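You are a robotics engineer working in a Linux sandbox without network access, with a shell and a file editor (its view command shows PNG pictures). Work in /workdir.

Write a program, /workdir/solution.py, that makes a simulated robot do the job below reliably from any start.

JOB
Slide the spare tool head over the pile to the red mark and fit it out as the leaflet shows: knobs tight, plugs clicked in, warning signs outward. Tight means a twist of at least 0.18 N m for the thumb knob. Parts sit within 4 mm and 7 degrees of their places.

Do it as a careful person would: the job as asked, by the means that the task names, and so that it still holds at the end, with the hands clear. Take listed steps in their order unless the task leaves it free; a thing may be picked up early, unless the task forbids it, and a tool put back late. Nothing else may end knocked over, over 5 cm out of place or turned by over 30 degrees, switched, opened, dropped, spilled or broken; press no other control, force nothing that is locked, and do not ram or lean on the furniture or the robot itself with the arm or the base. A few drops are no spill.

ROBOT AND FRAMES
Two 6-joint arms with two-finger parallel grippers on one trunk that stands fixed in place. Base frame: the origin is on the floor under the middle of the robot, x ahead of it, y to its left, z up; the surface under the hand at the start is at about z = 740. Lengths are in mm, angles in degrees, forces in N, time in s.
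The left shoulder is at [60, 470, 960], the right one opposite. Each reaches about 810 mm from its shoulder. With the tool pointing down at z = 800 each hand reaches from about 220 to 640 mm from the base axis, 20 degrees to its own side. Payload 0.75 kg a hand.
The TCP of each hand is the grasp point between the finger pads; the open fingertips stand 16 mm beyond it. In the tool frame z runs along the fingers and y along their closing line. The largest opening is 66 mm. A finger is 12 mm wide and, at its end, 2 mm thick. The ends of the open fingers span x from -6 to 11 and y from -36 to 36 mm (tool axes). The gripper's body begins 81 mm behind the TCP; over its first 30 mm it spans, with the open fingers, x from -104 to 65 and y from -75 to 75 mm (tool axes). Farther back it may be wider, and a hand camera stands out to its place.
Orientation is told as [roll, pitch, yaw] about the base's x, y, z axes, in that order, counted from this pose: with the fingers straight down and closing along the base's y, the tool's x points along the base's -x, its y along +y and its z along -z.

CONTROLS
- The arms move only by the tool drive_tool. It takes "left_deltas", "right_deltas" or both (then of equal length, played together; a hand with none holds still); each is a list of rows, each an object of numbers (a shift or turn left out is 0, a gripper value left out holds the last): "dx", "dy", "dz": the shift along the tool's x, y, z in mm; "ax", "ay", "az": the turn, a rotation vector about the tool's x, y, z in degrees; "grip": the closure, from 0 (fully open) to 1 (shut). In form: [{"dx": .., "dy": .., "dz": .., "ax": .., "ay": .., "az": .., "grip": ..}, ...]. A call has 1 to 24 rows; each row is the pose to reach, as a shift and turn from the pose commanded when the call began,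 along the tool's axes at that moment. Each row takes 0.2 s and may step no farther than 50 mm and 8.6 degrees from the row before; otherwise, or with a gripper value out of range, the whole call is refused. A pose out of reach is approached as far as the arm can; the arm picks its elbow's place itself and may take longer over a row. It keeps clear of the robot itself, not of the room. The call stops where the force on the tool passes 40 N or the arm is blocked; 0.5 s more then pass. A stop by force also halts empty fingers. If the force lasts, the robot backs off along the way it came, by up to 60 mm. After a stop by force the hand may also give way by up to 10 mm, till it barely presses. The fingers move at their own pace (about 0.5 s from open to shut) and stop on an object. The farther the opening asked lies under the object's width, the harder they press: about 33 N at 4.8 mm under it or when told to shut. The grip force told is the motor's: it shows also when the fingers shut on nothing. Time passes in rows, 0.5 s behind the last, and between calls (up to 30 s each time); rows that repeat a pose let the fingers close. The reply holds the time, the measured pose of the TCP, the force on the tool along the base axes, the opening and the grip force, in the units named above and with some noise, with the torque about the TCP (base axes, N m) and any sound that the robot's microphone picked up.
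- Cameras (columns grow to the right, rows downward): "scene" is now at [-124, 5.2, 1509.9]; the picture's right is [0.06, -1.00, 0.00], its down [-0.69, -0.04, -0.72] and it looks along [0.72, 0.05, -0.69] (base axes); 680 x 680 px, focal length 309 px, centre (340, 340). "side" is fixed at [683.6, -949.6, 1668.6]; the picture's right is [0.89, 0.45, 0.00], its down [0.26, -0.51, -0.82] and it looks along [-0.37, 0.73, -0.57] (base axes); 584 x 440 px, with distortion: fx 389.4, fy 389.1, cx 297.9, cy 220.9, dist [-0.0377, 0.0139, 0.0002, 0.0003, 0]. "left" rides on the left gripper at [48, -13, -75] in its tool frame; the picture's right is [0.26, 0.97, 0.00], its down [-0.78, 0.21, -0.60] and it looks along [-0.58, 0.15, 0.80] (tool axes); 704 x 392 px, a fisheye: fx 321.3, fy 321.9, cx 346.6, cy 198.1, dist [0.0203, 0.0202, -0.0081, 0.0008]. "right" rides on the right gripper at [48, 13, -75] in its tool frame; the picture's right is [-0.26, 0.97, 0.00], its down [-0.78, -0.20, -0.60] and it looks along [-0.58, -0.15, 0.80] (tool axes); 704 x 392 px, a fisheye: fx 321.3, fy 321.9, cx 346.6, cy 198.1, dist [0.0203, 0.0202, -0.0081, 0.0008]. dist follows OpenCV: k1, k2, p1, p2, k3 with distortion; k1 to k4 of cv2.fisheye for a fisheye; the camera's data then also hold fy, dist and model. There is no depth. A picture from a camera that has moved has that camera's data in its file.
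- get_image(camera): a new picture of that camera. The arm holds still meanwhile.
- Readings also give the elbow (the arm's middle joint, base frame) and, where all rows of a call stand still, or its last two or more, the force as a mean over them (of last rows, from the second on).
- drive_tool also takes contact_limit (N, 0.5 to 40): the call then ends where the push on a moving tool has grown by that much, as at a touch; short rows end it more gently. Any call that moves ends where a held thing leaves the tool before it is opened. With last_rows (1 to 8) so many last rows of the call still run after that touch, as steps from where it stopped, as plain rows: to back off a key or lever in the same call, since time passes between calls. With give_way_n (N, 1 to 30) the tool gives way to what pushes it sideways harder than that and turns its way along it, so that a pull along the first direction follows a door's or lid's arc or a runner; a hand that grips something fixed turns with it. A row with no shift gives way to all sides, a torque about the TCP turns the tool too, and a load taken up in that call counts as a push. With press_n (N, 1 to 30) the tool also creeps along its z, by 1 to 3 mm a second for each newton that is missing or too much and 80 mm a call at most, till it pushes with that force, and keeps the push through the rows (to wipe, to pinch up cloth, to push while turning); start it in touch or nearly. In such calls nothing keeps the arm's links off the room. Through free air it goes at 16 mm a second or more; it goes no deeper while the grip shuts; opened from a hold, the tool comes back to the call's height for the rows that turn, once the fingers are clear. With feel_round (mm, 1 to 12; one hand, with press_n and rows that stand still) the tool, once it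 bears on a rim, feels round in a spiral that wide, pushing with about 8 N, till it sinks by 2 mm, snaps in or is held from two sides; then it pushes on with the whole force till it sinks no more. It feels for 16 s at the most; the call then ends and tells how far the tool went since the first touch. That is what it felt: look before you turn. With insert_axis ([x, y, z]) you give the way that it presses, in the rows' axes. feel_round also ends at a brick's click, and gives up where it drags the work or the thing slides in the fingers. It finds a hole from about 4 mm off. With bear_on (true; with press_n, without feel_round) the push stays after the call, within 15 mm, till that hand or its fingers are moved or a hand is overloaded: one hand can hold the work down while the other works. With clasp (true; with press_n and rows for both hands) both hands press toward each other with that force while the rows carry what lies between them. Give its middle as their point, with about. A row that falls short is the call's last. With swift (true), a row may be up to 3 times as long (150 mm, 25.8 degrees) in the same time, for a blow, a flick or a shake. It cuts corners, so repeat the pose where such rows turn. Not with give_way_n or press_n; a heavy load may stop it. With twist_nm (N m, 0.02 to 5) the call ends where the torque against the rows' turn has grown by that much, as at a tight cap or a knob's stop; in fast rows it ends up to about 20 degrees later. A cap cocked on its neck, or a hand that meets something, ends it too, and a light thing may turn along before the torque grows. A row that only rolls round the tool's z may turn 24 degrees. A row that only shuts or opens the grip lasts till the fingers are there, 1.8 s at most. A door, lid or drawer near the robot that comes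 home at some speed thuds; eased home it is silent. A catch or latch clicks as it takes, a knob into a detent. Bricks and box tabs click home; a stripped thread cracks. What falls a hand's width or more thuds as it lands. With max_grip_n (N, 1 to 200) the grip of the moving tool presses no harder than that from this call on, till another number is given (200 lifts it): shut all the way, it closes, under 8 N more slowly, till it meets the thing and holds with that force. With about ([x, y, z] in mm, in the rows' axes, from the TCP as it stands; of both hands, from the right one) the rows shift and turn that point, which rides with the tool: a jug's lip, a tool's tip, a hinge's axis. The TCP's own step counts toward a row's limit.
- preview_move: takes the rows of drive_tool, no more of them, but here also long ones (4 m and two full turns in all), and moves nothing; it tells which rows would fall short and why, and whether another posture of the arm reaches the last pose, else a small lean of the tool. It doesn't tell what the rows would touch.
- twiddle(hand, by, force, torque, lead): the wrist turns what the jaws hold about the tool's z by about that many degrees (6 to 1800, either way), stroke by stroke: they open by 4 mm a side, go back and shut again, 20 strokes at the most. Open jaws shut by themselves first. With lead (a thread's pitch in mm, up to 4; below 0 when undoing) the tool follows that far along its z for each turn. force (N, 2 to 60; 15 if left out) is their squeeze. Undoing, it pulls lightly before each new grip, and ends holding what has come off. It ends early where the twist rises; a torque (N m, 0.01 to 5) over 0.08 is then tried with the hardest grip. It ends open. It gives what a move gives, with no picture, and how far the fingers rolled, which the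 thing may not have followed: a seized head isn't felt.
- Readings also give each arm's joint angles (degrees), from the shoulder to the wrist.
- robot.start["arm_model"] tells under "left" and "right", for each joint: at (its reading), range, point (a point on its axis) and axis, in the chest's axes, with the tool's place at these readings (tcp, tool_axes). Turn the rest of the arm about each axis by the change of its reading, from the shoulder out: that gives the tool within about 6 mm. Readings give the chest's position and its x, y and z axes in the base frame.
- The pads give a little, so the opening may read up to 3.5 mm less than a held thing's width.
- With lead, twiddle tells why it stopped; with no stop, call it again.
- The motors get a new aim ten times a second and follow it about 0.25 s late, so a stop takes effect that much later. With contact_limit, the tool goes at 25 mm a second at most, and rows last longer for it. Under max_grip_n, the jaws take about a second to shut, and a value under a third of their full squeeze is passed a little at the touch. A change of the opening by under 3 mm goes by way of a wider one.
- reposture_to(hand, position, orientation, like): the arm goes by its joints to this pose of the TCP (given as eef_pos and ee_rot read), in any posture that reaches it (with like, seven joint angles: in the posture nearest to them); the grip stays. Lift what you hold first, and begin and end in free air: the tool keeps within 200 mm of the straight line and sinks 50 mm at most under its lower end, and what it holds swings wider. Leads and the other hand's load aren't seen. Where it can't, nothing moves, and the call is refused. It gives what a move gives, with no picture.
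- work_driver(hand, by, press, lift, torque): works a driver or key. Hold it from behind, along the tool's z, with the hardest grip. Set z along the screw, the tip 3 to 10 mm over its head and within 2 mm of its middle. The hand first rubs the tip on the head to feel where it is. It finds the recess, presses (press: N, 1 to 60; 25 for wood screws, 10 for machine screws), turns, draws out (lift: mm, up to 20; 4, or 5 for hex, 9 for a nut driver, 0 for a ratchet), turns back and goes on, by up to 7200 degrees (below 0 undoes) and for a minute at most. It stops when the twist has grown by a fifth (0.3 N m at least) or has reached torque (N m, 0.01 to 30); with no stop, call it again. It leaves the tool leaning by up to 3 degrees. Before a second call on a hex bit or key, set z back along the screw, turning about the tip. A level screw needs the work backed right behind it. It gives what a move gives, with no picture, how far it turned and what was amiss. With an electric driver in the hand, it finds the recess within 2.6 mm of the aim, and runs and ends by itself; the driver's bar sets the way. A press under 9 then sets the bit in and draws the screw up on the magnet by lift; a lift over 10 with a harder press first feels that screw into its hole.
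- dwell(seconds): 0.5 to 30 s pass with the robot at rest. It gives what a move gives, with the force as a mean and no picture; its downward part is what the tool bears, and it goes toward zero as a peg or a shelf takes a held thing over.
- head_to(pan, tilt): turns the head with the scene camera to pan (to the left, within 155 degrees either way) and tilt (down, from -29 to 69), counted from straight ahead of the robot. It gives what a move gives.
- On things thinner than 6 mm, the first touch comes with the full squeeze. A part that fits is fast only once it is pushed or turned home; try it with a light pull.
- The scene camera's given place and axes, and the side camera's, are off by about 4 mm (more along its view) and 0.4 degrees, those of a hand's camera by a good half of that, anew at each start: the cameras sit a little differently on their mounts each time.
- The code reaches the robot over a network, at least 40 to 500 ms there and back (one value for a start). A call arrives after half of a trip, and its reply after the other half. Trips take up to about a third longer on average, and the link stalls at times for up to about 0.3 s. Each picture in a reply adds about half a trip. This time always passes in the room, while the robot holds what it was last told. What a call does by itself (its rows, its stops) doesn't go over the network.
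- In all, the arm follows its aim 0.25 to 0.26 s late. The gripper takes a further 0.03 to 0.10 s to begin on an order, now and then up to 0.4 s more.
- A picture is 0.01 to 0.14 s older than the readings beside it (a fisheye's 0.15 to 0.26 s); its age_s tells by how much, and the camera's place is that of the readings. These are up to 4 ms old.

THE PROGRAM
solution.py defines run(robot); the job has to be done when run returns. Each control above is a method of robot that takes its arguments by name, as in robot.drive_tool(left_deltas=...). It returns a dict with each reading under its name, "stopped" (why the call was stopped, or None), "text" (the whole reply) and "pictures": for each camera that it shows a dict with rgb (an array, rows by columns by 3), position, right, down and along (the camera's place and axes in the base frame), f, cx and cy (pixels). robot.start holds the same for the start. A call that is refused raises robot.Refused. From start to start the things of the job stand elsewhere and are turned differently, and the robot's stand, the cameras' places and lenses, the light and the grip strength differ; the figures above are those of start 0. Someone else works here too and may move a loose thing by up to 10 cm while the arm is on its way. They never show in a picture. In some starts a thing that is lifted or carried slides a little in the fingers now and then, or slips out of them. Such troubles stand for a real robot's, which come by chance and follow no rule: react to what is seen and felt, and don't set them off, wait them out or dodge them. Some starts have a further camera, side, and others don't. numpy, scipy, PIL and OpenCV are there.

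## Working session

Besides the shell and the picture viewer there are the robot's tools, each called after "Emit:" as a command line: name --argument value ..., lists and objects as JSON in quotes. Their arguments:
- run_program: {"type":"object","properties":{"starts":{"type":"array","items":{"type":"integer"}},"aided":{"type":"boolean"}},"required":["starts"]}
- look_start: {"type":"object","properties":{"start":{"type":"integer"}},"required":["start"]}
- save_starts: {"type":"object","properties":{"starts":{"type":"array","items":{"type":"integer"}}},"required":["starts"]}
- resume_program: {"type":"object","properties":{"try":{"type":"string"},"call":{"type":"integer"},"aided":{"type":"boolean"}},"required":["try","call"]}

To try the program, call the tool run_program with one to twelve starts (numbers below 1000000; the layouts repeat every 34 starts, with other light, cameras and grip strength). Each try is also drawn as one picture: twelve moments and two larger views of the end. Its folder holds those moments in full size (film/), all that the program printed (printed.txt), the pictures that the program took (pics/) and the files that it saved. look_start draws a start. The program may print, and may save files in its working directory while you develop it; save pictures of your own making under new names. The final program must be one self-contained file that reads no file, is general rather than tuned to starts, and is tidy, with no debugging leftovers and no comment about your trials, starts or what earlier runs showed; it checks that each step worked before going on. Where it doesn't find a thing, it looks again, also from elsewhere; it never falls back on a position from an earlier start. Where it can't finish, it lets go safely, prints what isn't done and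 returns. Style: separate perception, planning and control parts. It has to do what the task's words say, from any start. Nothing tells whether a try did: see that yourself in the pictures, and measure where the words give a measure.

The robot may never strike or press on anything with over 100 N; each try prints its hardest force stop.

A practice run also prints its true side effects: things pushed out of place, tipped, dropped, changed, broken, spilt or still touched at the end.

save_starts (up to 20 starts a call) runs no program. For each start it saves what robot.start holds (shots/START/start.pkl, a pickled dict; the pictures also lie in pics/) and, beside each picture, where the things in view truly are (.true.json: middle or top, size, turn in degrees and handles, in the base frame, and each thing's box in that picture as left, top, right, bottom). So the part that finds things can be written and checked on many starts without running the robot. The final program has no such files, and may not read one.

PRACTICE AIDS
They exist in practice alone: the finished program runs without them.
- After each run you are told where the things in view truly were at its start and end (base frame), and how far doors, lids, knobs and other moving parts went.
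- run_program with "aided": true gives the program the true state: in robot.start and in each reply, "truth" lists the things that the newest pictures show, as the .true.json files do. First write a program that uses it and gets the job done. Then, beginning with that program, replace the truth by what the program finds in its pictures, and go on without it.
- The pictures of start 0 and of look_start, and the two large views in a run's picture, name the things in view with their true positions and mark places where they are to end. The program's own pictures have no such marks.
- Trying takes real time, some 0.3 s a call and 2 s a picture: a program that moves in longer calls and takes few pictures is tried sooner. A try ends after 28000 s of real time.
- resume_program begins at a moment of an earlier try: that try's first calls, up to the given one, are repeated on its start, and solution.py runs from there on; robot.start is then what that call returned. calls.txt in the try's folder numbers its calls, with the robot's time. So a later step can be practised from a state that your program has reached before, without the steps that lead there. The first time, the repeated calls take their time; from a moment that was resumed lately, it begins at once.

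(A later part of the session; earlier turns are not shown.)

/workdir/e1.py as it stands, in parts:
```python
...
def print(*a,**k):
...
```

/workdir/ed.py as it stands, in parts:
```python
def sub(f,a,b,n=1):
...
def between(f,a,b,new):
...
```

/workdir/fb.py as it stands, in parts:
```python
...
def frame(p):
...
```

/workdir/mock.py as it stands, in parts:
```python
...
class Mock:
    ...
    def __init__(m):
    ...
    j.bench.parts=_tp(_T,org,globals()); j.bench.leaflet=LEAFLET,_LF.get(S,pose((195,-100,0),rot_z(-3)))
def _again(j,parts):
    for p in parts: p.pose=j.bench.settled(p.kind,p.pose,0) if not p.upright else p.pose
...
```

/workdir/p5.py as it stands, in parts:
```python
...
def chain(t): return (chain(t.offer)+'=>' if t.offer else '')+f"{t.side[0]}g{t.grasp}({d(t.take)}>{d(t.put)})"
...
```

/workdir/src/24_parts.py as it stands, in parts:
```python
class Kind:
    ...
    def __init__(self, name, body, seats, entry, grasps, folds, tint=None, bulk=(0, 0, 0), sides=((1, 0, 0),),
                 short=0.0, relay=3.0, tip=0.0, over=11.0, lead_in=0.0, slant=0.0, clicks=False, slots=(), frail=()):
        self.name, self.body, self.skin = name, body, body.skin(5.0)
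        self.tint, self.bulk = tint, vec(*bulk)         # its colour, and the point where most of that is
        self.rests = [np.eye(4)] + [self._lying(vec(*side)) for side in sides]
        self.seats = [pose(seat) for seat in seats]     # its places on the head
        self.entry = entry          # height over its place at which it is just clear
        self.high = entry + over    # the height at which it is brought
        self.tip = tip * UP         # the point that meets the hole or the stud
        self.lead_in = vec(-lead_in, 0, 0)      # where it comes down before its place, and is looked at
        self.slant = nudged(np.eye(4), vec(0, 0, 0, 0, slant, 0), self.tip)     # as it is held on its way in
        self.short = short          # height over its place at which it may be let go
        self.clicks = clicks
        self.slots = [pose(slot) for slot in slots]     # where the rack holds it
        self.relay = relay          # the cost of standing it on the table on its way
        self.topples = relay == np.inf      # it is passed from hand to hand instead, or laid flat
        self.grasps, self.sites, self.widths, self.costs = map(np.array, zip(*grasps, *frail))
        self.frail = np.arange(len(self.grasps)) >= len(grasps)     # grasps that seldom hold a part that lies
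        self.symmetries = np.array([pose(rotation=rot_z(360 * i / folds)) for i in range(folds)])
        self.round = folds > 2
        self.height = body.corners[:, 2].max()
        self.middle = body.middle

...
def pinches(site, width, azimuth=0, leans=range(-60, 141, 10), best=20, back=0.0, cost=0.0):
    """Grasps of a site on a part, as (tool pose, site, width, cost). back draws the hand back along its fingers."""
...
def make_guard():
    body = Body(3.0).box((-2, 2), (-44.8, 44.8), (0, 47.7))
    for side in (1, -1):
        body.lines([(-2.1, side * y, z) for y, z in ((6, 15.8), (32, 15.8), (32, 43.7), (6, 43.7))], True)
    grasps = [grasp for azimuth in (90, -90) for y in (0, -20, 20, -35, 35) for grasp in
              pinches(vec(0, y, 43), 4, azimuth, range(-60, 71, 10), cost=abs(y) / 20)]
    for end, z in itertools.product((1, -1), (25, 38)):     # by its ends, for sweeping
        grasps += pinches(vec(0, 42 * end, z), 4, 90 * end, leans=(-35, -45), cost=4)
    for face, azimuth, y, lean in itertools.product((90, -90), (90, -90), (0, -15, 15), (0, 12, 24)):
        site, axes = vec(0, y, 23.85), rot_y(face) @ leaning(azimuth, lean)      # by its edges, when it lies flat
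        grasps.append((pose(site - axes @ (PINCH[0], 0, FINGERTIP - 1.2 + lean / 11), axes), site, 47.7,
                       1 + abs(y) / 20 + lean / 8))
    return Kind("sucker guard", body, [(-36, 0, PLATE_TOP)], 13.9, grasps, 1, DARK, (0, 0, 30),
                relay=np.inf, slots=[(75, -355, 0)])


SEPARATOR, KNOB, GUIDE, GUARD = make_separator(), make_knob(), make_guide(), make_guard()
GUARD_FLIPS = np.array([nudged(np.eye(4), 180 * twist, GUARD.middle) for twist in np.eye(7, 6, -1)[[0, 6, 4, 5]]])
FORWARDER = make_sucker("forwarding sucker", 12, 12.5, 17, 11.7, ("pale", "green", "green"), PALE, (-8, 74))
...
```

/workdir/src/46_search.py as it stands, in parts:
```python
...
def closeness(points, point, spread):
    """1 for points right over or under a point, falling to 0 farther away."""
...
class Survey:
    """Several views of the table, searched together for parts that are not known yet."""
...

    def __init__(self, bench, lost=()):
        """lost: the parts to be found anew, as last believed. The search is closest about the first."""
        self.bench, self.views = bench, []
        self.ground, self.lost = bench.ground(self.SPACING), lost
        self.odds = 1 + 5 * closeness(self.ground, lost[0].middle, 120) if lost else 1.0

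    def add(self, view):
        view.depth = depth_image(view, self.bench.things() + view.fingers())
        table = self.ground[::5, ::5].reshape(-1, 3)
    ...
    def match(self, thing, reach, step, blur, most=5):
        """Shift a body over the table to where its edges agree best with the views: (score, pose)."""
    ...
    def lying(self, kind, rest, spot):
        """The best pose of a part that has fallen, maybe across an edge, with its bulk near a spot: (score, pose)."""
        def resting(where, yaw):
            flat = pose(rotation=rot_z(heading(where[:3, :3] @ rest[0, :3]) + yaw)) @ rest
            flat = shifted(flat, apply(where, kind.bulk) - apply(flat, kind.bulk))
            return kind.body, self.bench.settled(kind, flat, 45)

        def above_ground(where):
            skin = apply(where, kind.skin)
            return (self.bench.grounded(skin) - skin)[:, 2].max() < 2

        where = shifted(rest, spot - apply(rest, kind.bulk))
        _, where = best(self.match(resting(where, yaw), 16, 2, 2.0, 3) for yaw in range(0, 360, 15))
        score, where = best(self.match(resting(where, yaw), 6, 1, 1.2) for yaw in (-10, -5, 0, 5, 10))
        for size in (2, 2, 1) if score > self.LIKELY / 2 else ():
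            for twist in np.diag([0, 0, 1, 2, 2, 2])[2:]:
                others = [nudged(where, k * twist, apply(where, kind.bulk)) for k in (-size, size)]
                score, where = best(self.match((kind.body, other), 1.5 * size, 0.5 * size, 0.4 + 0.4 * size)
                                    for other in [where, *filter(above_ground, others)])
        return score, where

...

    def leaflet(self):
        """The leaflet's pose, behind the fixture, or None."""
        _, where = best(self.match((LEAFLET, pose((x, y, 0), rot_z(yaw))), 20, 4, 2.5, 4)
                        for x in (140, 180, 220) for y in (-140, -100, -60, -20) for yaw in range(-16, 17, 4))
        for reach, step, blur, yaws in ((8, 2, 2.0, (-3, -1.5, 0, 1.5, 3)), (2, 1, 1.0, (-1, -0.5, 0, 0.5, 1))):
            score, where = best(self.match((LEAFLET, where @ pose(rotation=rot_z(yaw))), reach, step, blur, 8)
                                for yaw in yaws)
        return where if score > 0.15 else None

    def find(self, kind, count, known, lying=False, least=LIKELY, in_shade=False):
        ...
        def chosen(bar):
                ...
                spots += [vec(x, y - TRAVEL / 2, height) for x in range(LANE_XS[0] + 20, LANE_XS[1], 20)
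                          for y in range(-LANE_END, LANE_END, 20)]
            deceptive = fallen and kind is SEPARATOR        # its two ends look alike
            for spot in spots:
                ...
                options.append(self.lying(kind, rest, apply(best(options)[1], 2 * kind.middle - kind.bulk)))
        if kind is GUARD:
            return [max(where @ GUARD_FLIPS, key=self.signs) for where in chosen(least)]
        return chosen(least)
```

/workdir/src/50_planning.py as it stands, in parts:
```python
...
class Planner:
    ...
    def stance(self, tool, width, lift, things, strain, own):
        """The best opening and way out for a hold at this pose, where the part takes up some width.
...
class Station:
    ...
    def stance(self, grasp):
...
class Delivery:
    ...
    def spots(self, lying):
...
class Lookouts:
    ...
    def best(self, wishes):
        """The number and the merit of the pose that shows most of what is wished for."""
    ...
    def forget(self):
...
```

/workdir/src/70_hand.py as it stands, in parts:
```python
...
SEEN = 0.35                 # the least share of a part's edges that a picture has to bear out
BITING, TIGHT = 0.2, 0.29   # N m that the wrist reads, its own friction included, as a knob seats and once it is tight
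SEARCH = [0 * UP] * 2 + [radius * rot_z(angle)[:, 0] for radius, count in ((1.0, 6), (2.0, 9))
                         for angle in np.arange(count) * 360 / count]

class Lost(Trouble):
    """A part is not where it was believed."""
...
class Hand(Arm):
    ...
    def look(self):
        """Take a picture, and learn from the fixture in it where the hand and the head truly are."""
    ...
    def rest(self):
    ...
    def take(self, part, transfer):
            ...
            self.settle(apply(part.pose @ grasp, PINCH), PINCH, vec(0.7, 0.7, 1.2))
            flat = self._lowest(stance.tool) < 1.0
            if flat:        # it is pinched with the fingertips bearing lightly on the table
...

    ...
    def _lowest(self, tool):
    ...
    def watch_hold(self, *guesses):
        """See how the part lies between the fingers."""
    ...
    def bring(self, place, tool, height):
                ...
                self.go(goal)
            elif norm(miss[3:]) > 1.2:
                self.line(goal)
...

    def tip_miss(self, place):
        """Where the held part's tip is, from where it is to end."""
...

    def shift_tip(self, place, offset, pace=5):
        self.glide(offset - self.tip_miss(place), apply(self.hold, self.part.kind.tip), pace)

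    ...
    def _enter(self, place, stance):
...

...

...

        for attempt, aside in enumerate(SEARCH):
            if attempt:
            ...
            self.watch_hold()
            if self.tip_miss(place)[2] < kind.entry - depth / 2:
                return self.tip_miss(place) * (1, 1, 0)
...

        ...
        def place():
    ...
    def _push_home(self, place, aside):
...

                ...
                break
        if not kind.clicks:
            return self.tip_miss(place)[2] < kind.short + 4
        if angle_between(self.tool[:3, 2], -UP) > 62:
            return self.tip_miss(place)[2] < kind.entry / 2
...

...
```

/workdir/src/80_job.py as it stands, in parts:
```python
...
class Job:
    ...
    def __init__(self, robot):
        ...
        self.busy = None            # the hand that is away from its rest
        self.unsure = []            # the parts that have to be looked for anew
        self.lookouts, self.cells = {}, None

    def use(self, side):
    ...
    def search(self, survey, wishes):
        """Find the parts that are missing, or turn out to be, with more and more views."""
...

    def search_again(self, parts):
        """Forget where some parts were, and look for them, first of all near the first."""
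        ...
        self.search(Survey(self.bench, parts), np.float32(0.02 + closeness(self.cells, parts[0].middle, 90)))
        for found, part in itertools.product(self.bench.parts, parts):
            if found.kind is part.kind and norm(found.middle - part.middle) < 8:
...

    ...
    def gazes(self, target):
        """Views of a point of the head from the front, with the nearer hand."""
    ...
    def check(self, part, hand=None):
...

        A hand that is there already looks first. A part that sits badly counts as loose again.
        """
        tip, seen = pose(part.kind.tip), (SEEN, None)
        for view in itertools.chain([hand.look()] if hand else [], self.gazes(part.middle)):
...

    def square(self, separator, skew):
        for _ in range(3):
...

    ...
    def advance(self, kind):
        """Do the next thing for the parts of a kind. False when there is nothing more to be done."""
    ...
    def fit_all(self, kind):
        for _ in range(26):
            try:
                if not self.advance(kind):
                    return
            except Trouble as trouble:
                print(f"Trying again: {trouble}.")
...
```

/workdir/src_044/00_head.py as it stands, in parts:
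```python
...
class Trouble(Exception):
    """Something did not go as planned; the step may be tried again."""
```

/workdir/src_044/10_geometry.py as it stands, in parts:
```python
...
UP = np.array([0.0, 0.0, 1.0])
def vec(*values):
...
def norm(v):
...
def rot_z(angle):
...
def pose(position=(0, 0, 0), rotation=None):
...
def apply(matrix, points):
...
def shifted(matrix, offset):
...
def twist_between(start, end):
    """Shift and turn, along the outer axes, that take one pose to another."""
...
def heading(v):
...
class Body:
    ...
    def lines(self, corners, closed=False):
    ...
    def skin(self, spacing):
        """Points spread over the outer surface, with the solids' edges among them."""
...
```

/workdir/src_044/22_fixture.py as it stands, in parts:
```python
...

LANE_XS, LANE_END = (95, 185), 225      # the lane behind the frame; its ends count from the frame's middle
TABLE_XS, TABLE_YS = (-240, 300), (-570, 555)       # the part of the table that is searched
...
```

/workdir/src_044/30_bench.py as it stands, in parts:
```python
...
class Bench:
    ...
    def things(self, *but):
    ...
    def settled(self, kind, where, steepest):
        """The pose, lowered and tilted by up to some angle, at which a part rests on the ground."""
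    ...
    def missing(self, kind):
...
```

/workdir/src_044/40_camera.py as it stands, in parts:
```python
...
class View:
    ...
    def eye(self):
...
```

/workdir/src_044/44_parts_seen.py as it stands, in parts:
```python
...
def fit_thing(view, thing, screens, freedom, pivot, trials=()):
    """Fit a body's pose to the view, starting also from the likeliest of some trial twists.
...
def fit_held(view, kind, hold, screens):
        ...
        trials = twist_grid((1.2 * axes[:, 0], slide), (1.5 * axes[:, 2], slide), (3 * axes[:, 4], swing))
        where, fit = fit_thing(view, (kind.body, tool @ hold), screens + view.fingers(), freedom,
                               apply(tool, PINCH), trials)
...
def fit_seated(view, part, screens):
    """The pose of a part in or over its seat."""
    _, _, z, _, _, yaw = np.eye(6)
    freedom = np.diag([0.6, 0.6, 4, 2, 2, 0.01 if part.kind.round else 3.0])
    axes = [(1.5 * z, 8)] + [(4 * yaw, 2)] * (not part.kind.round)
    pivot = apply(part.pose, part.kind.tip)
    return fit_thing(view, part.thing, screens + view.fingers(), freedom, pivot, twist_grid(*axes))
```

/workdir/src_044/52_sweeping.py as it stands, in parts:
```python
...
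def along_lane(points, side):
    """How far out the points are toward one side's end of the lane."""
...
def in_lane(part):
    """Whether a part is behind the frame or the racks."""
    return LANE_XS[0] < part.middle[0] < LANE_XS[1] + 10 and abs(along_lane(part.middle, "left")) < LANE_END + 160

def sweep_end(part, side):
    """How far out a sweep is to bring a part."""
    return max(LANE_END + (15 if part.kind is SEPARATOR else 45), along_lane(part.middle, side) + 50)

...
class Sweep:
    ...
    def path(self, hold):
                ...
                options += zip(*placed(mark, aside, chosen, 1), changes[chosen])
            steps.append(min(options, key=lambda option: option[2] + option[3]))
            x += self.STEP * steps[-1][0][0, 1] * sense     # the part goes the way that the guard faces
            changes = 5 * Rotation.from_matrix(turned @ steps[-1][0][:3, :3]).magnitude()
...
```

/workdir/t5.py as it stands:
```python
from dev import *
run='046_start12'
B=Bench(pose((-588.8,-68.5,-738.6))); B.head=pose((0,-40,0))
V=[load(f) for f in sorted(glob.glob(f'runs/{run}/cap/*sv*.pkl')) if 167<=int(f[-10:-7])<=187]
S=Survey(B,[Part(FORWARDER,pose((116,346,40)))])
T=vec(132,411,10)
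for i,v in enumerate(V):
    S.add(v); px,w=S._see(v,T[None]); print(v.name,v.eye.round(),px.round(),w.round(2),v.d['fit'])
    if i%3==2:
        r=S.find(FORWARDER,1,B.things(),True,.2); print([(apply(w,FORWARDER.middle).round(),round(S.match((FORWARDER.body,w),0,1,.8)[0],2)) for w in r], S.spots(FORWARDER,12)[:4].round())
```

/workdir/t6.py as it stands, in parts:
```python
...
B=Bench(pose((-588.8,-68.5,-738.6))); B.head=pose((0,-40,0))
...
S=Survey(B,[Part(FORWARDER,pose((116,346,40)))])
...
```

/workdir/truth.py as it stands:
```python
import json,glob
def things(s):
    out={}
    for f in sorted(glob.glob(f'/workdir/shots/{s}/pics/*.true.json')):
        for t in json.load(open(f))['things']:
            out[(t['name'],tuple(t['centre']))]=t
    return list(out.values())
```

View /workdir/v/a.png

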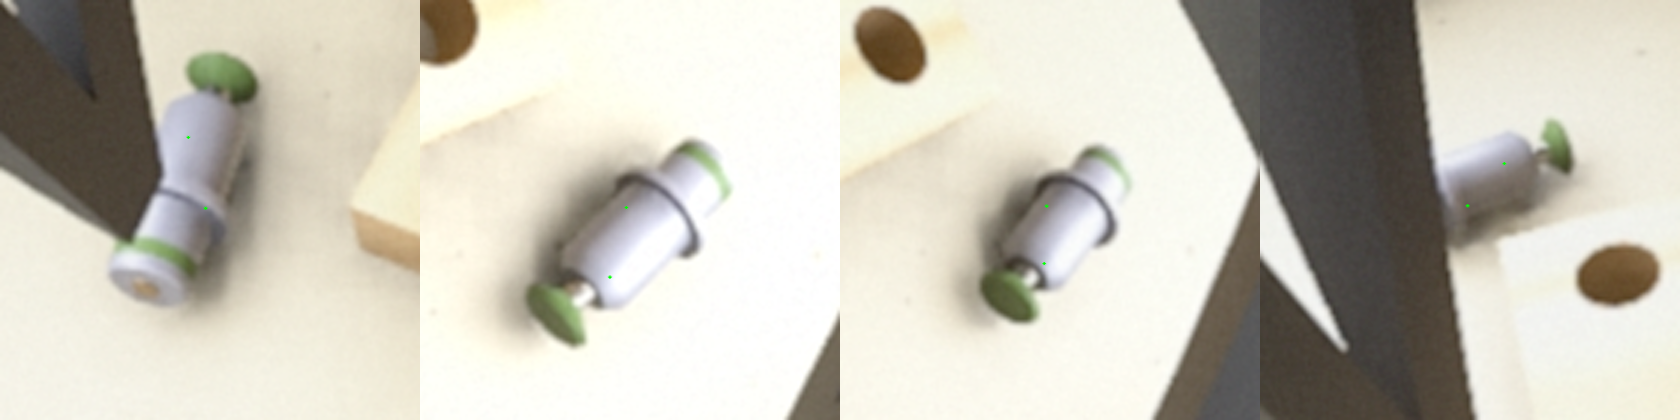

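```bash
cd /workdir; cat >> t6.py <<'E'
k=FORWARDER; rest=k.rests[1]; h=apply(rest,k.bulk)[2]; print(h,S.spots(k,h)[:5])
sp=S.spots(k,h)[0]
def resting(where,yaw):
    flat = pose(rotation=rot_z(heading(where[:3, :3] @ rest[0, :3]) + yaw)) @ rest
    flat = shifted(flat, apply(where, k.bulk) - apply(flat, k.bulk))
    return k.body, B.settled(k, flat, 45)
where = shifted(rest, sp - apply(rest, k.bulk))
for yaw in range(0,360,15):
    s,w=S.match(resting(where,yaw),16,2,2.0,3); print(yaw,round(heading(w[:3,2])),round(s,3),apply(w,k.bulk).round())
E
python t6.py
```

```text
0.39976026403717385 [[151. 371.  12.]
 [139. 414.  15.]
 [131. 441.  18.]]
0.39976026403717385 [[151. 371.  12.]
 [139. 414.  15.]
 [131. 441.  18.]]
0.39976026403717385 [[151. 371.  12.]
 [139. 414.  15.]
 [131. 441.  18.]]
16.348680318476788 [[148.   394.    16.35]
 [ 84.   150.    26.15]
 [ 32.   138.    61.95]
 [-24.   178.    26.15]
 [ 84.   186.    16.35]]
0 8 0.076 [164. 404.  16.]
15 23 0.076 [164. 410.  16.]
30 38 0.033 [164. 404.  16.]
45 53 0.048 [144. 406.  16.]
60 68 0.071 [136. 396.  16.]
75 83 0.124 [132. 410.  16.]
90 98 0.163 [138. 410.  16.]
105 113 0.141 [136. 410.  16.]
120 128 0.088 [156. 402.  16.]
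135 143 0.082 [160. 406.  16.]
150 158 0.079 [140. 396.  16.]
165 173 0.088 [144. 400.  16.]
180 -172 0.102 [152. 408.  16.]
195 -157 0.08 [150. 410.  16.]
210 -142 0.091 [146. 410.  16.]
225 -127 0.085 [146. 408.  16.]
240 -112 0.069 [142. 410.  16.]
255 -97 0.086 [138. 400.  16.]
270 -82 0.165 [144. 394.  16.]
285 -67 0.128 [138. 388.  16.]
300 -52 0.088 [136. 390.  16.]
315 -37 0.066 [164. 406.  16.]
330 -22 0.072 [162. 404.  16.]
345 -7 0.082 [164. 410.  16.]
```

```bash
cd /workdir; cat z4.py; cat h1.py | head -40; cat z2.py
```

```text
from p4 import *
def frac(B,P,kind,x,y,side):
    ok=0;n=0
    for rest in kind.rests[1:2]:
      for yaw in range(0,360,30):
        w=pose(rotation=rot_z(yaw))@rest; w=shifted(w,(vec(x,y,0)-apply(w,kind.middle))*(1,1,0))
        if clearance(apply(w,kind.skin),B.fixture()+[B.leaflet],5,-9)<0: continue
        p=Part(kind,w); st=Station(P[side],p,w,LIFT,B.fixture(),True); n+=1
        ok+=any(st.stance(g).cost<np.inf for g in np.argsort(st.floor) if st.floor[g]<np.inf)
    return f'{ok:2d}/{n:2d}'
x0,y0,side=map(int,sys.argv[1:4]); sg=1-2*side
B=Bench(pose((-x0,-y0,-740))); B.head=pose((0,-40,0)); B.leaflet=LEAFLET,pose((205,-60,0),rot_z(0)); P=[]
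for sd,y in(('left',470),('right',-470)):
    C=Calibration(Linkage((60,y,960)),pose((48,0,-75))); C.start_from(B.base); P.append(Planner(sd,C,B))
for kind in (NOZZLE,FORWARDER):
    print(x0,y0,side,kind.name,'x=115,135,155,175')
    for m in (225,255,285,315,360,420):
        y=m*sg-20; print(y,' '.join(frac(B,P,kind,x,y,side) for x in (115,135,155,175)),flush=True)
from p1 import *
from scipy.optimize import minimize
HARD={0:[('ss',144,-178),('bn',158,105)],1:[('ls',200,188)],2:[('fs',125,159)],4:[('fs',119,69)],7:[('ss',124,-145),('tk',159,-215),('fs',156,144)],11:[('bn',140,99)],12:[('fs',123,39),('vv',150,192)],14:[('bn',129,125)],16:[('ss',13,-234)],17:[('ss',159,-310)],19:[('ss',122,-196)]}
LF=pickle.load(open('/workdir/leaflets.pkl','rb'))
def true_leaflet(s,org): return LF.get(s,pose((195,-100,0),rot_z(-3)))
def scene(s,a,x,y):
    B,P,org=setup(s); B.head=pose((0,-40,0)); B.leaflet=LEAFLET,true_leaflet(s,org)
    p=min((p for p in B.parts if ab[p.kind.name]==a),key=lambda p:norm(p.pose[:2,3]-(x,y)))
    for step in STEPS:
        if p.kind in step: break
        for k in step:
            for q in B.loose(k): n=B.free_seats(k)[0]; q.pose=B.seat(k,n); q.seat=n
    return B,P,org,p
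if __name__=='__main__':
  for s,L in HARD.items():
    for a,x,y in L:
        B,P,org,p=scene(s,a,x,y)
        print(s,a,org[:2],p.pose[:3,3],'yaw',round(heading(p.pose[:3,0])),'D',[round(norm((p.middle-q.calibration.shoulder)[:2])) for q in P],'az',[round(heading(p.middle-q.calibration.shoulder)) for q in P],'leaflet',B.leaflet[1][:2,3],round(heading(B.leaflet[1][:3,0])))
from p4 import *
for s in map(int,sys.argv[1:]):
    a,x,y=HARD[s][0]; B,P,org,p=scene(s,a,x,y); t0=time.time()
    g,ts,sw=plan_sweep(P,p)
    print(s,a,f'{time.time()-t0:.0f}s','ahead',[ab[q.kind.name] for q in ahead_in_lane(B,p,sw.side)],round(ts[0].cost),chain(ts[0]))
    hold=inverse(GUARD.grasps[ts[-1].grasp]); A,T,c=sw.path(hold); n=len(sw.marks); pl=sw.planner
    for t,h in list(zip(T,A[::-1]))[::-2][::-1]:
        e=apply(t@hold,[(0,-45*np.sign(inverse(hold)[1,3]),z) for z in (0,47)]); f=t[:3,1]*outward(sw.side)
        print('  ',e.round().ravel(),f'face {heading(f):.0f} tilt {np.degrees(np.arcsin(f[2])):.0f} lean {angle_between(t[:3,2],-UP):.0f} az {heading(t[:3,2]):.0f} room',np.round(pl.room(t,4,B.things(g,p,*ahead_in_lane(B,p,sw.side)),apply(hold,GUARD.skin)),1),'str',round(pl.linkage.stretch(pl.calibration.flange(h))))
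```

```bash
cd /workdir; sed -i 's/for x in (115,135,155,175)/for x in (105,120,135,155)/; s/x=115,135,155,175/x=105,120,135,155/; s/for m in (225,255,285,315,360,420)/for m in (270,315,360,400,440,470)/' z4.py; (timeout 500 python z4.py 589 68 0 > /tmp/a.txt &  timeout 500 python z4.py 520 -100 1 > /tmp/b.txt; wait); cat /tmp/a.txt /tmp/b.txt
```

```text
589 68 0 blower nozzle x=105,120,135,155
250  0/ 4  3/12  6/12  2/12
295  0/ 4  6/12  9/12  7/12
340  0/ 4  6/12 12/12  9/12
380  1/ 4  8/12 12/12 11/12
420 10/12 12/12 12/12 12/12
450 12/12 12/12 12/12 12/12
589 68 0 forwarding sucker x=105,120,135,155
250  0/ 0  2/ 5 10/12 12/12
295  0/ 0  2/ 5 12/12 12/12
340  0/ 0  2/ 5 12/12 12/12
380  0/ 1  5/ 6 12/12 12/12
420  7/ 8 11/11 12/12 12/12
450 12/12 12/12 12/12 12/12
520 -100 1 blower nozzle x=105,120,135,155
-290  0/ 0  7/ 7 12/12 12/12
-335  0/ 0  7/ 7 12/12 12/12
-380  0/ 0  7/ 7 12/12 12/12
-420  0/ 0  7/ 7 12/12 12/12
-460 10/10 12/12 12/12 12/12
-490 12/12 12/12 12/12 12/12
520 -100 1 forwarding sucker x=105,120,135,155
-290  0/ 0  2/ 2  7/ 7 12/12
-335  0/ 0  2/ 2  7/ 7 12/12
-380  0/ 0  2/ 2  7/ 7 12/12
-420  0/ 0  3/ 3  7/ 7 12/12
-460  6/ 6  8/ 8 12/12 12/12
-490 12/12 12/12 12/12 12/12
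```

```bash
cd /workdir; cp -r src src_046; cat > ed11.py <<'E'
from ed import *
# flat picks
sub('70','flat = self._lowest(stance.tool) < 1.0','flat = part.kind.topples and self._lowest(stance.tool) < 4.0')
# the guard's corners, toes and search
sub('24','''short=0.0, relay=3.0, tip=0.0, over=11.0, lead_in=0.0, slant=0.0, clicks=False, slots=(), frail=()):
        self.name, self.body, self.skin = name, body, body.skin(5.0)
''','''short=0.0, relay=3.0, tip=0.0, over=11.0, lead_in=0.0, slant=0.0, clicks=False, slots=(), frail=(),
                 held_body=None, span=0.0):
        self.name, self.body, self.skin = name, body, body.skin(5.0)
        self.held_body = held_body or body      # with the edges that tell most as it is seen between the fingers
''')
sub('24','''        self.lead_in = vec(-lead_in''','''        self.toes = self.tip + vec((0, -span, 0), (0, span, 0))     # the ends of the edge that has to go in
        self.lead_in = vec(-lead_in''')
sub('24','''    grasps = [grasp for azimuth in (90, -90) for y in (0, -20, 20, -35, 35) for grasp in
              pinches(vec(0, y, 43), 4, azimuth, range(-60, 71, 10), cost=abs(y) / 20)]
''','''    held_body = copy.deepcopy(body)
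    held_body.step = 0.14
    for y, z in itertools.product((-44.8, 44.8), (0, 47.7)):
        held_body.lines([(-1.4, y, z), (1.4, y, z)])
    grasps = [grasp for azimuth in (90, -90) for y in (0, -20, 20, -35, 35) for grasp in
              pinches(vec(0, y, 43), 4, azimuth, range(-60, 71, 10), cost=abs(y) / 8)]
''')
sub('24','(90, -90), (90, -90), (0, -15, 15), (0, 12, 24))','(90, -90), (90, -90), (0, -15, 15, -28, 28), (0, 12, 24))')
sub('24','relay=np.inf, slots=[(75, -355, 0)])','relay=np.inf, slots=[(75, -355, 0)], held_body=held_body, span=44.8)')
sub('44','fit_thing(view, (kind.body, tool @ hold)','fit_thing(view, (kind.held_body, tool @ hold)')
sub('44','''    _, _, z, _, _, yaw = np.eye(6)''','''    _, _, z, roll, _, yaw = np.eye(6)''')
sub('44','''[(4 * yaw, 2)] * (not part.kind.round)
''','''[(4 * yaw, 2)] * (not part.kind.round) + [(4.5 * roll, 2)] * (part.kind is GUARD)
''')
sub('70','''            elif norm(miss[3:]) > 1.2:''','''            elif norm(miss[3:] * (1, 1, 2 if kind is GUARD else 1)) > 1.2:''')
sub('70','''    def shift_tip(self, place''','''    def height_over(self, place):
        """How far the held part has still to sink, at the end that is higher."""
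        toes = self.part.kind.toes
        return (apply(self.tool @ self.hold, toes) - apply(place(), toes))[:, 2].max()

    def shift_tip(self, place''')
sub('70','''for attempt, aside in enumerate(SEARCH):''','''for attempt, aside in enumerate(SEARCH * vec(0.6, 2.3, 0) if kind is GUARD else SEARCH):''')
sub('70','''SEARCH = [0 * UP] * 2 + [radius * rot_z(angle)[:, 0] for radius, count in ((1.0, 6), (2.0, 9))
                         for angle in np.arange(count) * 360 / count]''','''SEARCH = vec(*[radius * rot_z(angle)[:, 0] for radius, count in ((0.0, 2), (1.0, 6), (2.0, 9))
               for angle in np.arange(count) * 360 / count])     # where a hole is tried, from where it is seen''')
sub('70','''            if self.tip_miss(place)[2] < kind.entry - depth / 2:''','''            if self.height_over(place) < kind.entry - depth / 2:''')
sub('70','''        if not kind.clicks:
            return self.tip_miss(place)[2] < kind.short + 4
''','''        if kind is GUARD:       # it swings in the fingers where one end is held up
            self.watch_hold()
        if not kind.clicks:
            return self.height_over(place) < kind.short + 4
''')
between('80','        tip, seen = pose(part.kind.tip), (SEEN, None)','    def square(self, separator, skew)','''        tip, seen = pose(part.kind.tip), []
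        first = [hand.look()] if hand and part.kind is not GUARD else []
        for view in itertools.chain(first, self.gazes(part.middle)):
            where, fit = fit_seated(view, part, self.bench.things(part))
            if part.kind is GUARD:
                where = Survey(self.bench, views=[view]).signs_shown(where)
            miss = twist_between(part.pose @ tip, where @ tip)
            good = norm(miss[:3]) < 2.8 and (np.abs(miss[3:]) < (5, 5, 25)).all() and part.fast >= part.kind.clicks
            if fit.support > SEEN and fit.count > 40:
                seen.append((fit.support + 0.1 * good, good, miss, where))
                if good and fit.support > 0.55:
                    return miss
        if not seen:
            raise Lost(part, "is not in its seat")
        _, good, miss, where = best(seen)
        if good:
            return miss
        part.pose, part.seat, part.fast = where, None, False
        raise Trouble(f"the {part.kind.name} sits badly")

''')
sub('80','''A hand that is there already looks first. A part''','''A hand that is there already looks first, unless it sees the part edge-on. A part''')
sub('80','''edge-on. A part that sits badly counts as loose again.''','''edge-on.
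        A part that sits badly counts as loose again.''')
sub('46','''    def __init__(self, bench, lost=()):''','''    def __init__(self, bench, lost=(), views=()):''')
sub('46','''if lost else 1.0
''','''if lost else 1.0
        for view in views:
            self.add(view)
''')
sub('46','''    def leaflet(self):''','''    def signs_shown(self, where):
        """The guard's pose, turned over if the views show its signs to be so."""
        return max(where @ GUARD_FLIPS, key=self.signs)

    def leaflet(self):''')
sub('46','''        if kind is GUARD:
            return [max(where @ GUARD_FLIPS, key=self.signs) for where in chosen(least)]
        return chosen(least)''','''        return [self.signs_shown(where) if kind is GUARD else where for where in chosen(least)]''')
sub('46','''        _, where = best(self.match(resting(where, yaw), 16, 2, 2.0, 3) for yaw in range(0, 360, 15))
        score, where = best(self.match(resting(where, yaw), 6, 1, 1.2) for yaw in (-10, -5, 0, 5, 10))
''','''        rough = [self.match(resting(where, yaw), 20, 2, 2.0, 3) for yaw in range(0, 360, 15)]
        score, where = best(self.match(resting(where, yaw), 6, 1, 1.2) for yaw in (-10, -5, 0, 5, 10)
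                            for _, where in sorted(rough, key=lambda option: -option[0])[:4])
''')
# longer sweeps
sub('52','abs(along_lane(part.middle, "left")) < LANE_END + 160','abs(along_lane(part.middle, "left")) < RACKS_END')
sub('52','''    """How far out a sweep is to bring a part."""
    return max(LANE_END + (15 if part.kind is SEPARATOR else 45), along_lane(part.middle, side) + 50)''','''    """How far out a sweep is to bring a part: past the racks, or at first, if it is tall, just past the frame."""
    tall = part.kind is SEPARATOR and along_lane(part.middle, side) < LANE_END - 35
    return LANE_END + 15 if tall else RACKS_END + 35''')
sub('22','''LANE_XS, LANE_END = (95, 185), 225      # the lane behind the frame; its ends count from the frame's middle''','''LANE_XS, LANE_END, RACKS_END = (95, 185), 225, 435      # the lane behind the frame; ends count from its middle''')
sub('52','''            steps.append(min(options, key=lambda option: option[2] + option[3]))
''','''            step = min(options, key=lambda option: option[2] + option[3])
            if step[2] == np.inf and mark > LANE_END + 45 and len(steps) > 3:
                break
            steps.append(step)
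''')
# a second search
sub('80','''        self.unsure = []            # the parts that have to be looked for anew
''','''        self.unsure = []            # the parts that have to be looked for anew
        self.sought = []            # those that were last looked for
''')
between('80','    def search_again(self, parts):','        for found, part in','''    def search_again(self, parts, spread=90):
        """Forget where some parts were, and look for what is missing, first of all near the first of them."""
        self.bench.parts = [part for part in self.bench.parts if part not in parts]
        self.sought = parts
        for lookouts in self.lookouts.values():
            lookouts.forget()
        near = closeness(self.cells, parts[0].middle, spread) if parts else np.ones(len(self.cells))
        self.search(Survey(self.bench, parts), np.float32(0.02 + near))
''')
sub('80','''        for _ in range(26):
            try:
                if not self.advance(kind):
                    return
''','''        spreads = [150, 400]
        for _ in range(26):
            try:
                if not self.advance(kind):
                    if not (self.bench.missing(kind) and spreads):
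                        return
                    self.search_again(self.sought, spreads.pop(0))
''')
E
python ed11.py; python build.py e1.py; cat src/00_head.py; python t5.py | grep '^\[' | head -4; (python mock.py 12 | tail -5 & python z2.py 12 11 | cut -c1-150; wait)
```

```text
3119 lines
"""Slide the spare tool head to the red mark and fit it out as its leaflet shows.

Lengths are in mm and angles in degrees. Poses are 4 x 4 matrices. The file has
five parts: geometry, models, perception, planning and control; run() is last.
"""
import contextlib
import copy
import itertools
import time

import cv2
import numpy as np
from scipy.spatial import ConvexHull
from scipy.spatial.transform import Rotation



class Trouble(Exception):
    """Something did not go as planned; the step may be tried again."""
[(array([141., 406.,  15.]), np.float64(0.37))] [[148. 394.  12.]
[(array([140., 406.,  15.]), np.float64(0.37))] [[148. 394.  12.]
[(array([140., 406.,  15.]), np.float64(0.37))] [[148. 394.  12.]
[(array([141., 406.,  15.]), np.float64(0.4))] [[148. 398.  12.]
  File "/workdir/solution.py", line 3017, in run
  File "/workdir/solution.py", line 3001, in work
  File "/workdir/solution.py", line 2982, in fit_all
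TypeError: _again() takes 2 positional arguments but 3 were given
real time 1 robot 24.0 MB 111 cpu 2
12 fs 18s ahead ['vv'] 40 r g10[0, 43] 42/67>33/34 => l g142[42, 38] 47/-107>45/1
   [159. -11.  32. 112.  -5.  33.] face 83 tilt -16 lean 55 az -19 room [ 3.8 11. ] str 601
   [156.  33.  31. 109.  35.  31.] face 87 tilt -8 lean 55 az -9 room [3.8 8.9] str 588
   [163.  66.  19. 116.  69.  24.] face 88 tilt -8 lean 50 az -9 room [ 3.7 17.7] str 596
   [158.  99.  11. 112. 102.  20.] face 88 tilt -7 lean 45 az -9 room [ 3.6 20. ] str 597
   [158. 140.   8. 112. 139.  16.] face 91 tilt 0 lean 45 az 1 room [ 2.9 16.9] str 594
   [151. 172.   4. 106. 171.  16.] face 91 tilt 0 lean 40 az 1 room [ 3.8 15.7] str 596
   [151. 195.   3. 105. 198.  12.] face 88 tilt -7 lean 45 az -9 room [ 3.3 13.5] str 555
   [152. 236.   3. 105. 235.   3.] face 91 tilt 0 lean 55 az 1 room [ 3.5 17.3] str 510
   [145. 268.   3.  98. 267.   3.] face 91 tilt 0 lean 55 az 1 room [ 3.5 20. ] str 494
   [150. 300.   3. 104. 299.  11.] face 91 tilt 0 lean 45 az 1 room [ 3.5 20. ] str 535
   [149. 332.   3. 103. 331.  11.] face 91 tilt 0 lean 45 az 1 room [ 3.5 20. ] str 529
   [149. 364.   3. 103. 363.  11.] face 91 tilt 0 lean 45 az 1 room [ 3.5 20. ] str 525
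   [148. 396.   3. 102. 395.  11.] face 91 tilt 0 lean 45 az 1 room [ 3.5 20. ] str 523
   [148. 428.   3. 101. 427.  11.] face 91 tilt 0 lean 45 az 1 room [ 3.5 20. ] str 523
11 bn 17s ahead [] 34 r g10[0, 43] 42/67>33/34 => l g140[42, 25] 47/-107>55/-14
   [164.  77.  24. 117.  75.  24.] face 92 tilt -8 lean 55 az -4 room [ 3.5 10.9] str 589
   [163. 109.  16. 116. 107.  21.] face 92 tilt -8 lean 50 az -4 room [ 4.3 14.9] str 592
   [160. 145.  14. 114. 140.  18.] face 96 tilt 0 lean 50 az 6 room [ 4.1 11.5] str 592
   [157. 173.   5. 111. 172.  13.] face 93 tilt -7 lean 45 az -4 room [3.5 5.9] str 581
   [156. 205.   3. 109. 203.   8.] face 92 tilt -8 lean 50 az -4 room [ 3.4 10.9] str 548
   [154. 241.   4. 107. 241.   4.] face 90 tilt 8 lean 55 az 6 room [3.5 8.2] str 533
   [154. 273.   4. 107. 273.   4.] face 90 tilt 8 lean 55 az 6 room [3.5 7.8] str 523
   [154. 305.   4. 107. 305.   4.] face 90 tilt 8 lean 55 az 6 room [ 3.5 20. ] str 514
   [154. 337.   3. 107. 337.   8.] face 89 tilt 8 lean 50 az 6 room [ 3.4 20. ] str 527
   [154. 369.   3. 108. 369.  12.] face 89 tilt 7 lean 45 az 6 room [ 3.3 20. ] str 545
   [155. 401.   3. 109. 401.  12.] face 89 tilt 7 lean 45 az 6 room [ 3.3 20. ] str 543
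   [149. 422.   3. 104. 433.   3.] face 76 tilt 0 lean 55 az -14 room [ 3.5 20. ] str 503
```

```bash
cd /workdir; grep -n "_again" mock.py; sed -i 's/def _again(j,parts)/def _again(j,parts,spread=0)/' mock.py; grep -n "def _again" mock.py; (python mock.py 12 | tail -4 | cut -c1-200 & python mock.py 7 | tail -4 | cut -c1-200; wait)
```

```text
42:def _again(j,parts):
44:Job.locate=_locate; Job.survey=lambda j:None; Job.search_again=_again
42:def _again(j,parts,spread=0):
== ss 0 right 1 g 8 20/29 20/-0 cost 3.2 t 10.0
>>> Not done: 1 x sheet separator not fitted; 2 x thumb knob not fitted; 2 x lifting sucker not fitted; 2 x forwarding s
real time 1 robot 25.0 MB 111 cpu 2
Not done: 1 x sheet separator not fitted; 2 x thumb knob not fitted; 2 x lifting sucker not fitted; 2 x forwarding sucker not fitted; 1 x vacuum valve not fitted; 2 x blower nozzle not fitted; 1 x suc
Trying again: the blower nozzle sits badly.
Trying again: the blower nozzle sits badly.
Trying again: the blower nozzle sits badly.
Not done: 1 x vacuum valve not fitted; 2 x blower nozzle not fitted; 1 x sucker guard not fitted; 2 x rear guide not fitted.
```

```bash
cd /workdir; cat mock.py
```

```text
"smoke test without the simulator: python mock.py START  (uses solution.py as built, vision replaced by belief)"
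import sys,os,pickle,copy
S=int(sys.argv[1]); d=f'/tmp/mock_start{S}'; os.makedirs(d,exist_ok=True); src=open('/workdir/solution.py').read()
sys.path.insert(0,'/workdir'); os.chdir('/workdir')
from truth import things as _things
from tw import truth_parts as _tp
_T=_things(S); _LF=pickle.load(open('/workdir/leaflets.pkl','rb')); os.chdir(d)
i=src.find('# experiment harness'); i=i if i>0 else len(src)
exec(compile(src[:i],'/workdir/solution.py','exec'))
_good=lambda:Fit(np.eye(4),.8,150,np.eye(6)*.01)
fit_camera=lambda *a:None; head_shift=lambda *a:0
fit_standing=lambda v,p,*a:(p.pose,_good()); fit_offered=fit_seated=fit_standing; fit_held=lambda v,k,h,s:(h,_good())
Arm.SAG=Arm.PLAY_BY_LEVER=np.zeros(6); Arm.PLAY=np.full(6,1e-3); Arm.STIFFNESS=np.full(6,1e7); Arm._learn_bias=lambda *a:None
class Mock:
    class Refused(Exception): pass
    def __init__(m):
        m.start=pickle.load(open(f'/workdir/shots/{S}/start.pkl','rb')); m.r={k:v for k,v in m.start.items() if k!='pictures'}; m.r.update(stopped=None,text=''); m.stop={}; m.T={}; m.mount={}
        for s in SIDES:
            m.T[s]=pose(m.r[s+'_eef_pos'],Rotation.from_euler('xyz',m.r[s+'_ee_rot'],degrees=True).as_matrix()@DOWNWARD); m.mount[s]=inverse(m.T[s])@View(m.start['pictures'][s]).read_pose; m.stop[s]=0
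    def reply(m,s):
        m.r[s+'_eef_pos']=m.T[s][:3,3].tolist(); m.r[s+'_ee_rot']=Rotation.from_matrix(m.T[s][:3,:3]@DOWNWARD).as_euler('xyz',degrees=True).tolist(); m.r[s+'_moment']=-.5*m.T[s][:3,2]; m.r['time_s']+=1; return dict(m.r)
    def drive_tool(m,left_deltas=None,right_deltas=None,**k):
        s='left' if left_deltas else 'right'; R=(left_deltas or right_deltas); assert len(R)<=24; r=R[-1]
        m.T[s]=m.T[s]@pose((r['dx'],r['dy'],r['dz']),turn((r['ax'],r['ay'],r['az']))); m.r[s+'_width']=max(66*(1-r['grip']),m.stop[s]*(r['grip']>.99)); return m.reply(s)
    def reposture_to(m,hand,position,orientation,like):
        m.T[hand]=pose(position,Rotation.from_euler('xyz',orientation,degrees=True).as_matrix()@DOWNWARD); return m.reply(hand)
    def get_image(m,camera):
        P=m.T[camera]@m.mount[camera]; return dict(pictures={camera:dict(m.start['pictures'][camera],position=P[:3,3],right=P[:3,0],down=P[:3,1],along=P[:3,2])})
M=Mock()
def _pre(name,f):
    g=getattr(Hand,name)
    def h(s,*a,**k): M.stop[s.side]=f(*a); return g(s,*a,**k)
    setattr(Hand,name,h)
_pre('_grip',lambda p,t,*a:p.kind.widths[t.grasp]); _pre('_stroke',lambda *a:30); _pre('slide',lambda *a:24)
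_press=Arm.press
def _p(a,F,*x): r=_press(a,F,*x); a.clicked=bool(norm(F)); return r
Arm.press=_p
def _locate(j):
    h=[t for t in _T if t['name']=='spare tool head'][0]; org=np.array([h['centre'][0]+1,h['centre'][1]-1,740.]); j.bench.base=pose(-org)
    for H in j.hands.values(): H.calibration.start_from(np.eye(4)); H.anchor(pose(org)@H.rest); H.calibration.start_from(j.bench.base); j.busy=H
    j.bench.parts=_tp(_T,org,globals()); j.bench.leaflet=LEAFLET,_LF.get(S,pose((195,-100,0),rot_z(-3)))
def _again(j,parts,spread=0):
    for p in parts: p.pose=j.bench.settled(p.kind,p.pose,0) if not p.upright else p.pose
Job.locate=_locate; Job.survey=lambda j:None; Job.search_again=_again
exec(compile('\n'*src[:i].count('\n')+src[i:],'/workdir/solution.py','exec'))
if 'save' in globals(): save=lambda *a,**k:0
run(M)
if os.path.exists('log.txt'): os.system(r"grep '^==\|^>>>\|^  File\|Error\|^real\|^hard' log.txt | cut -c1-120")
```

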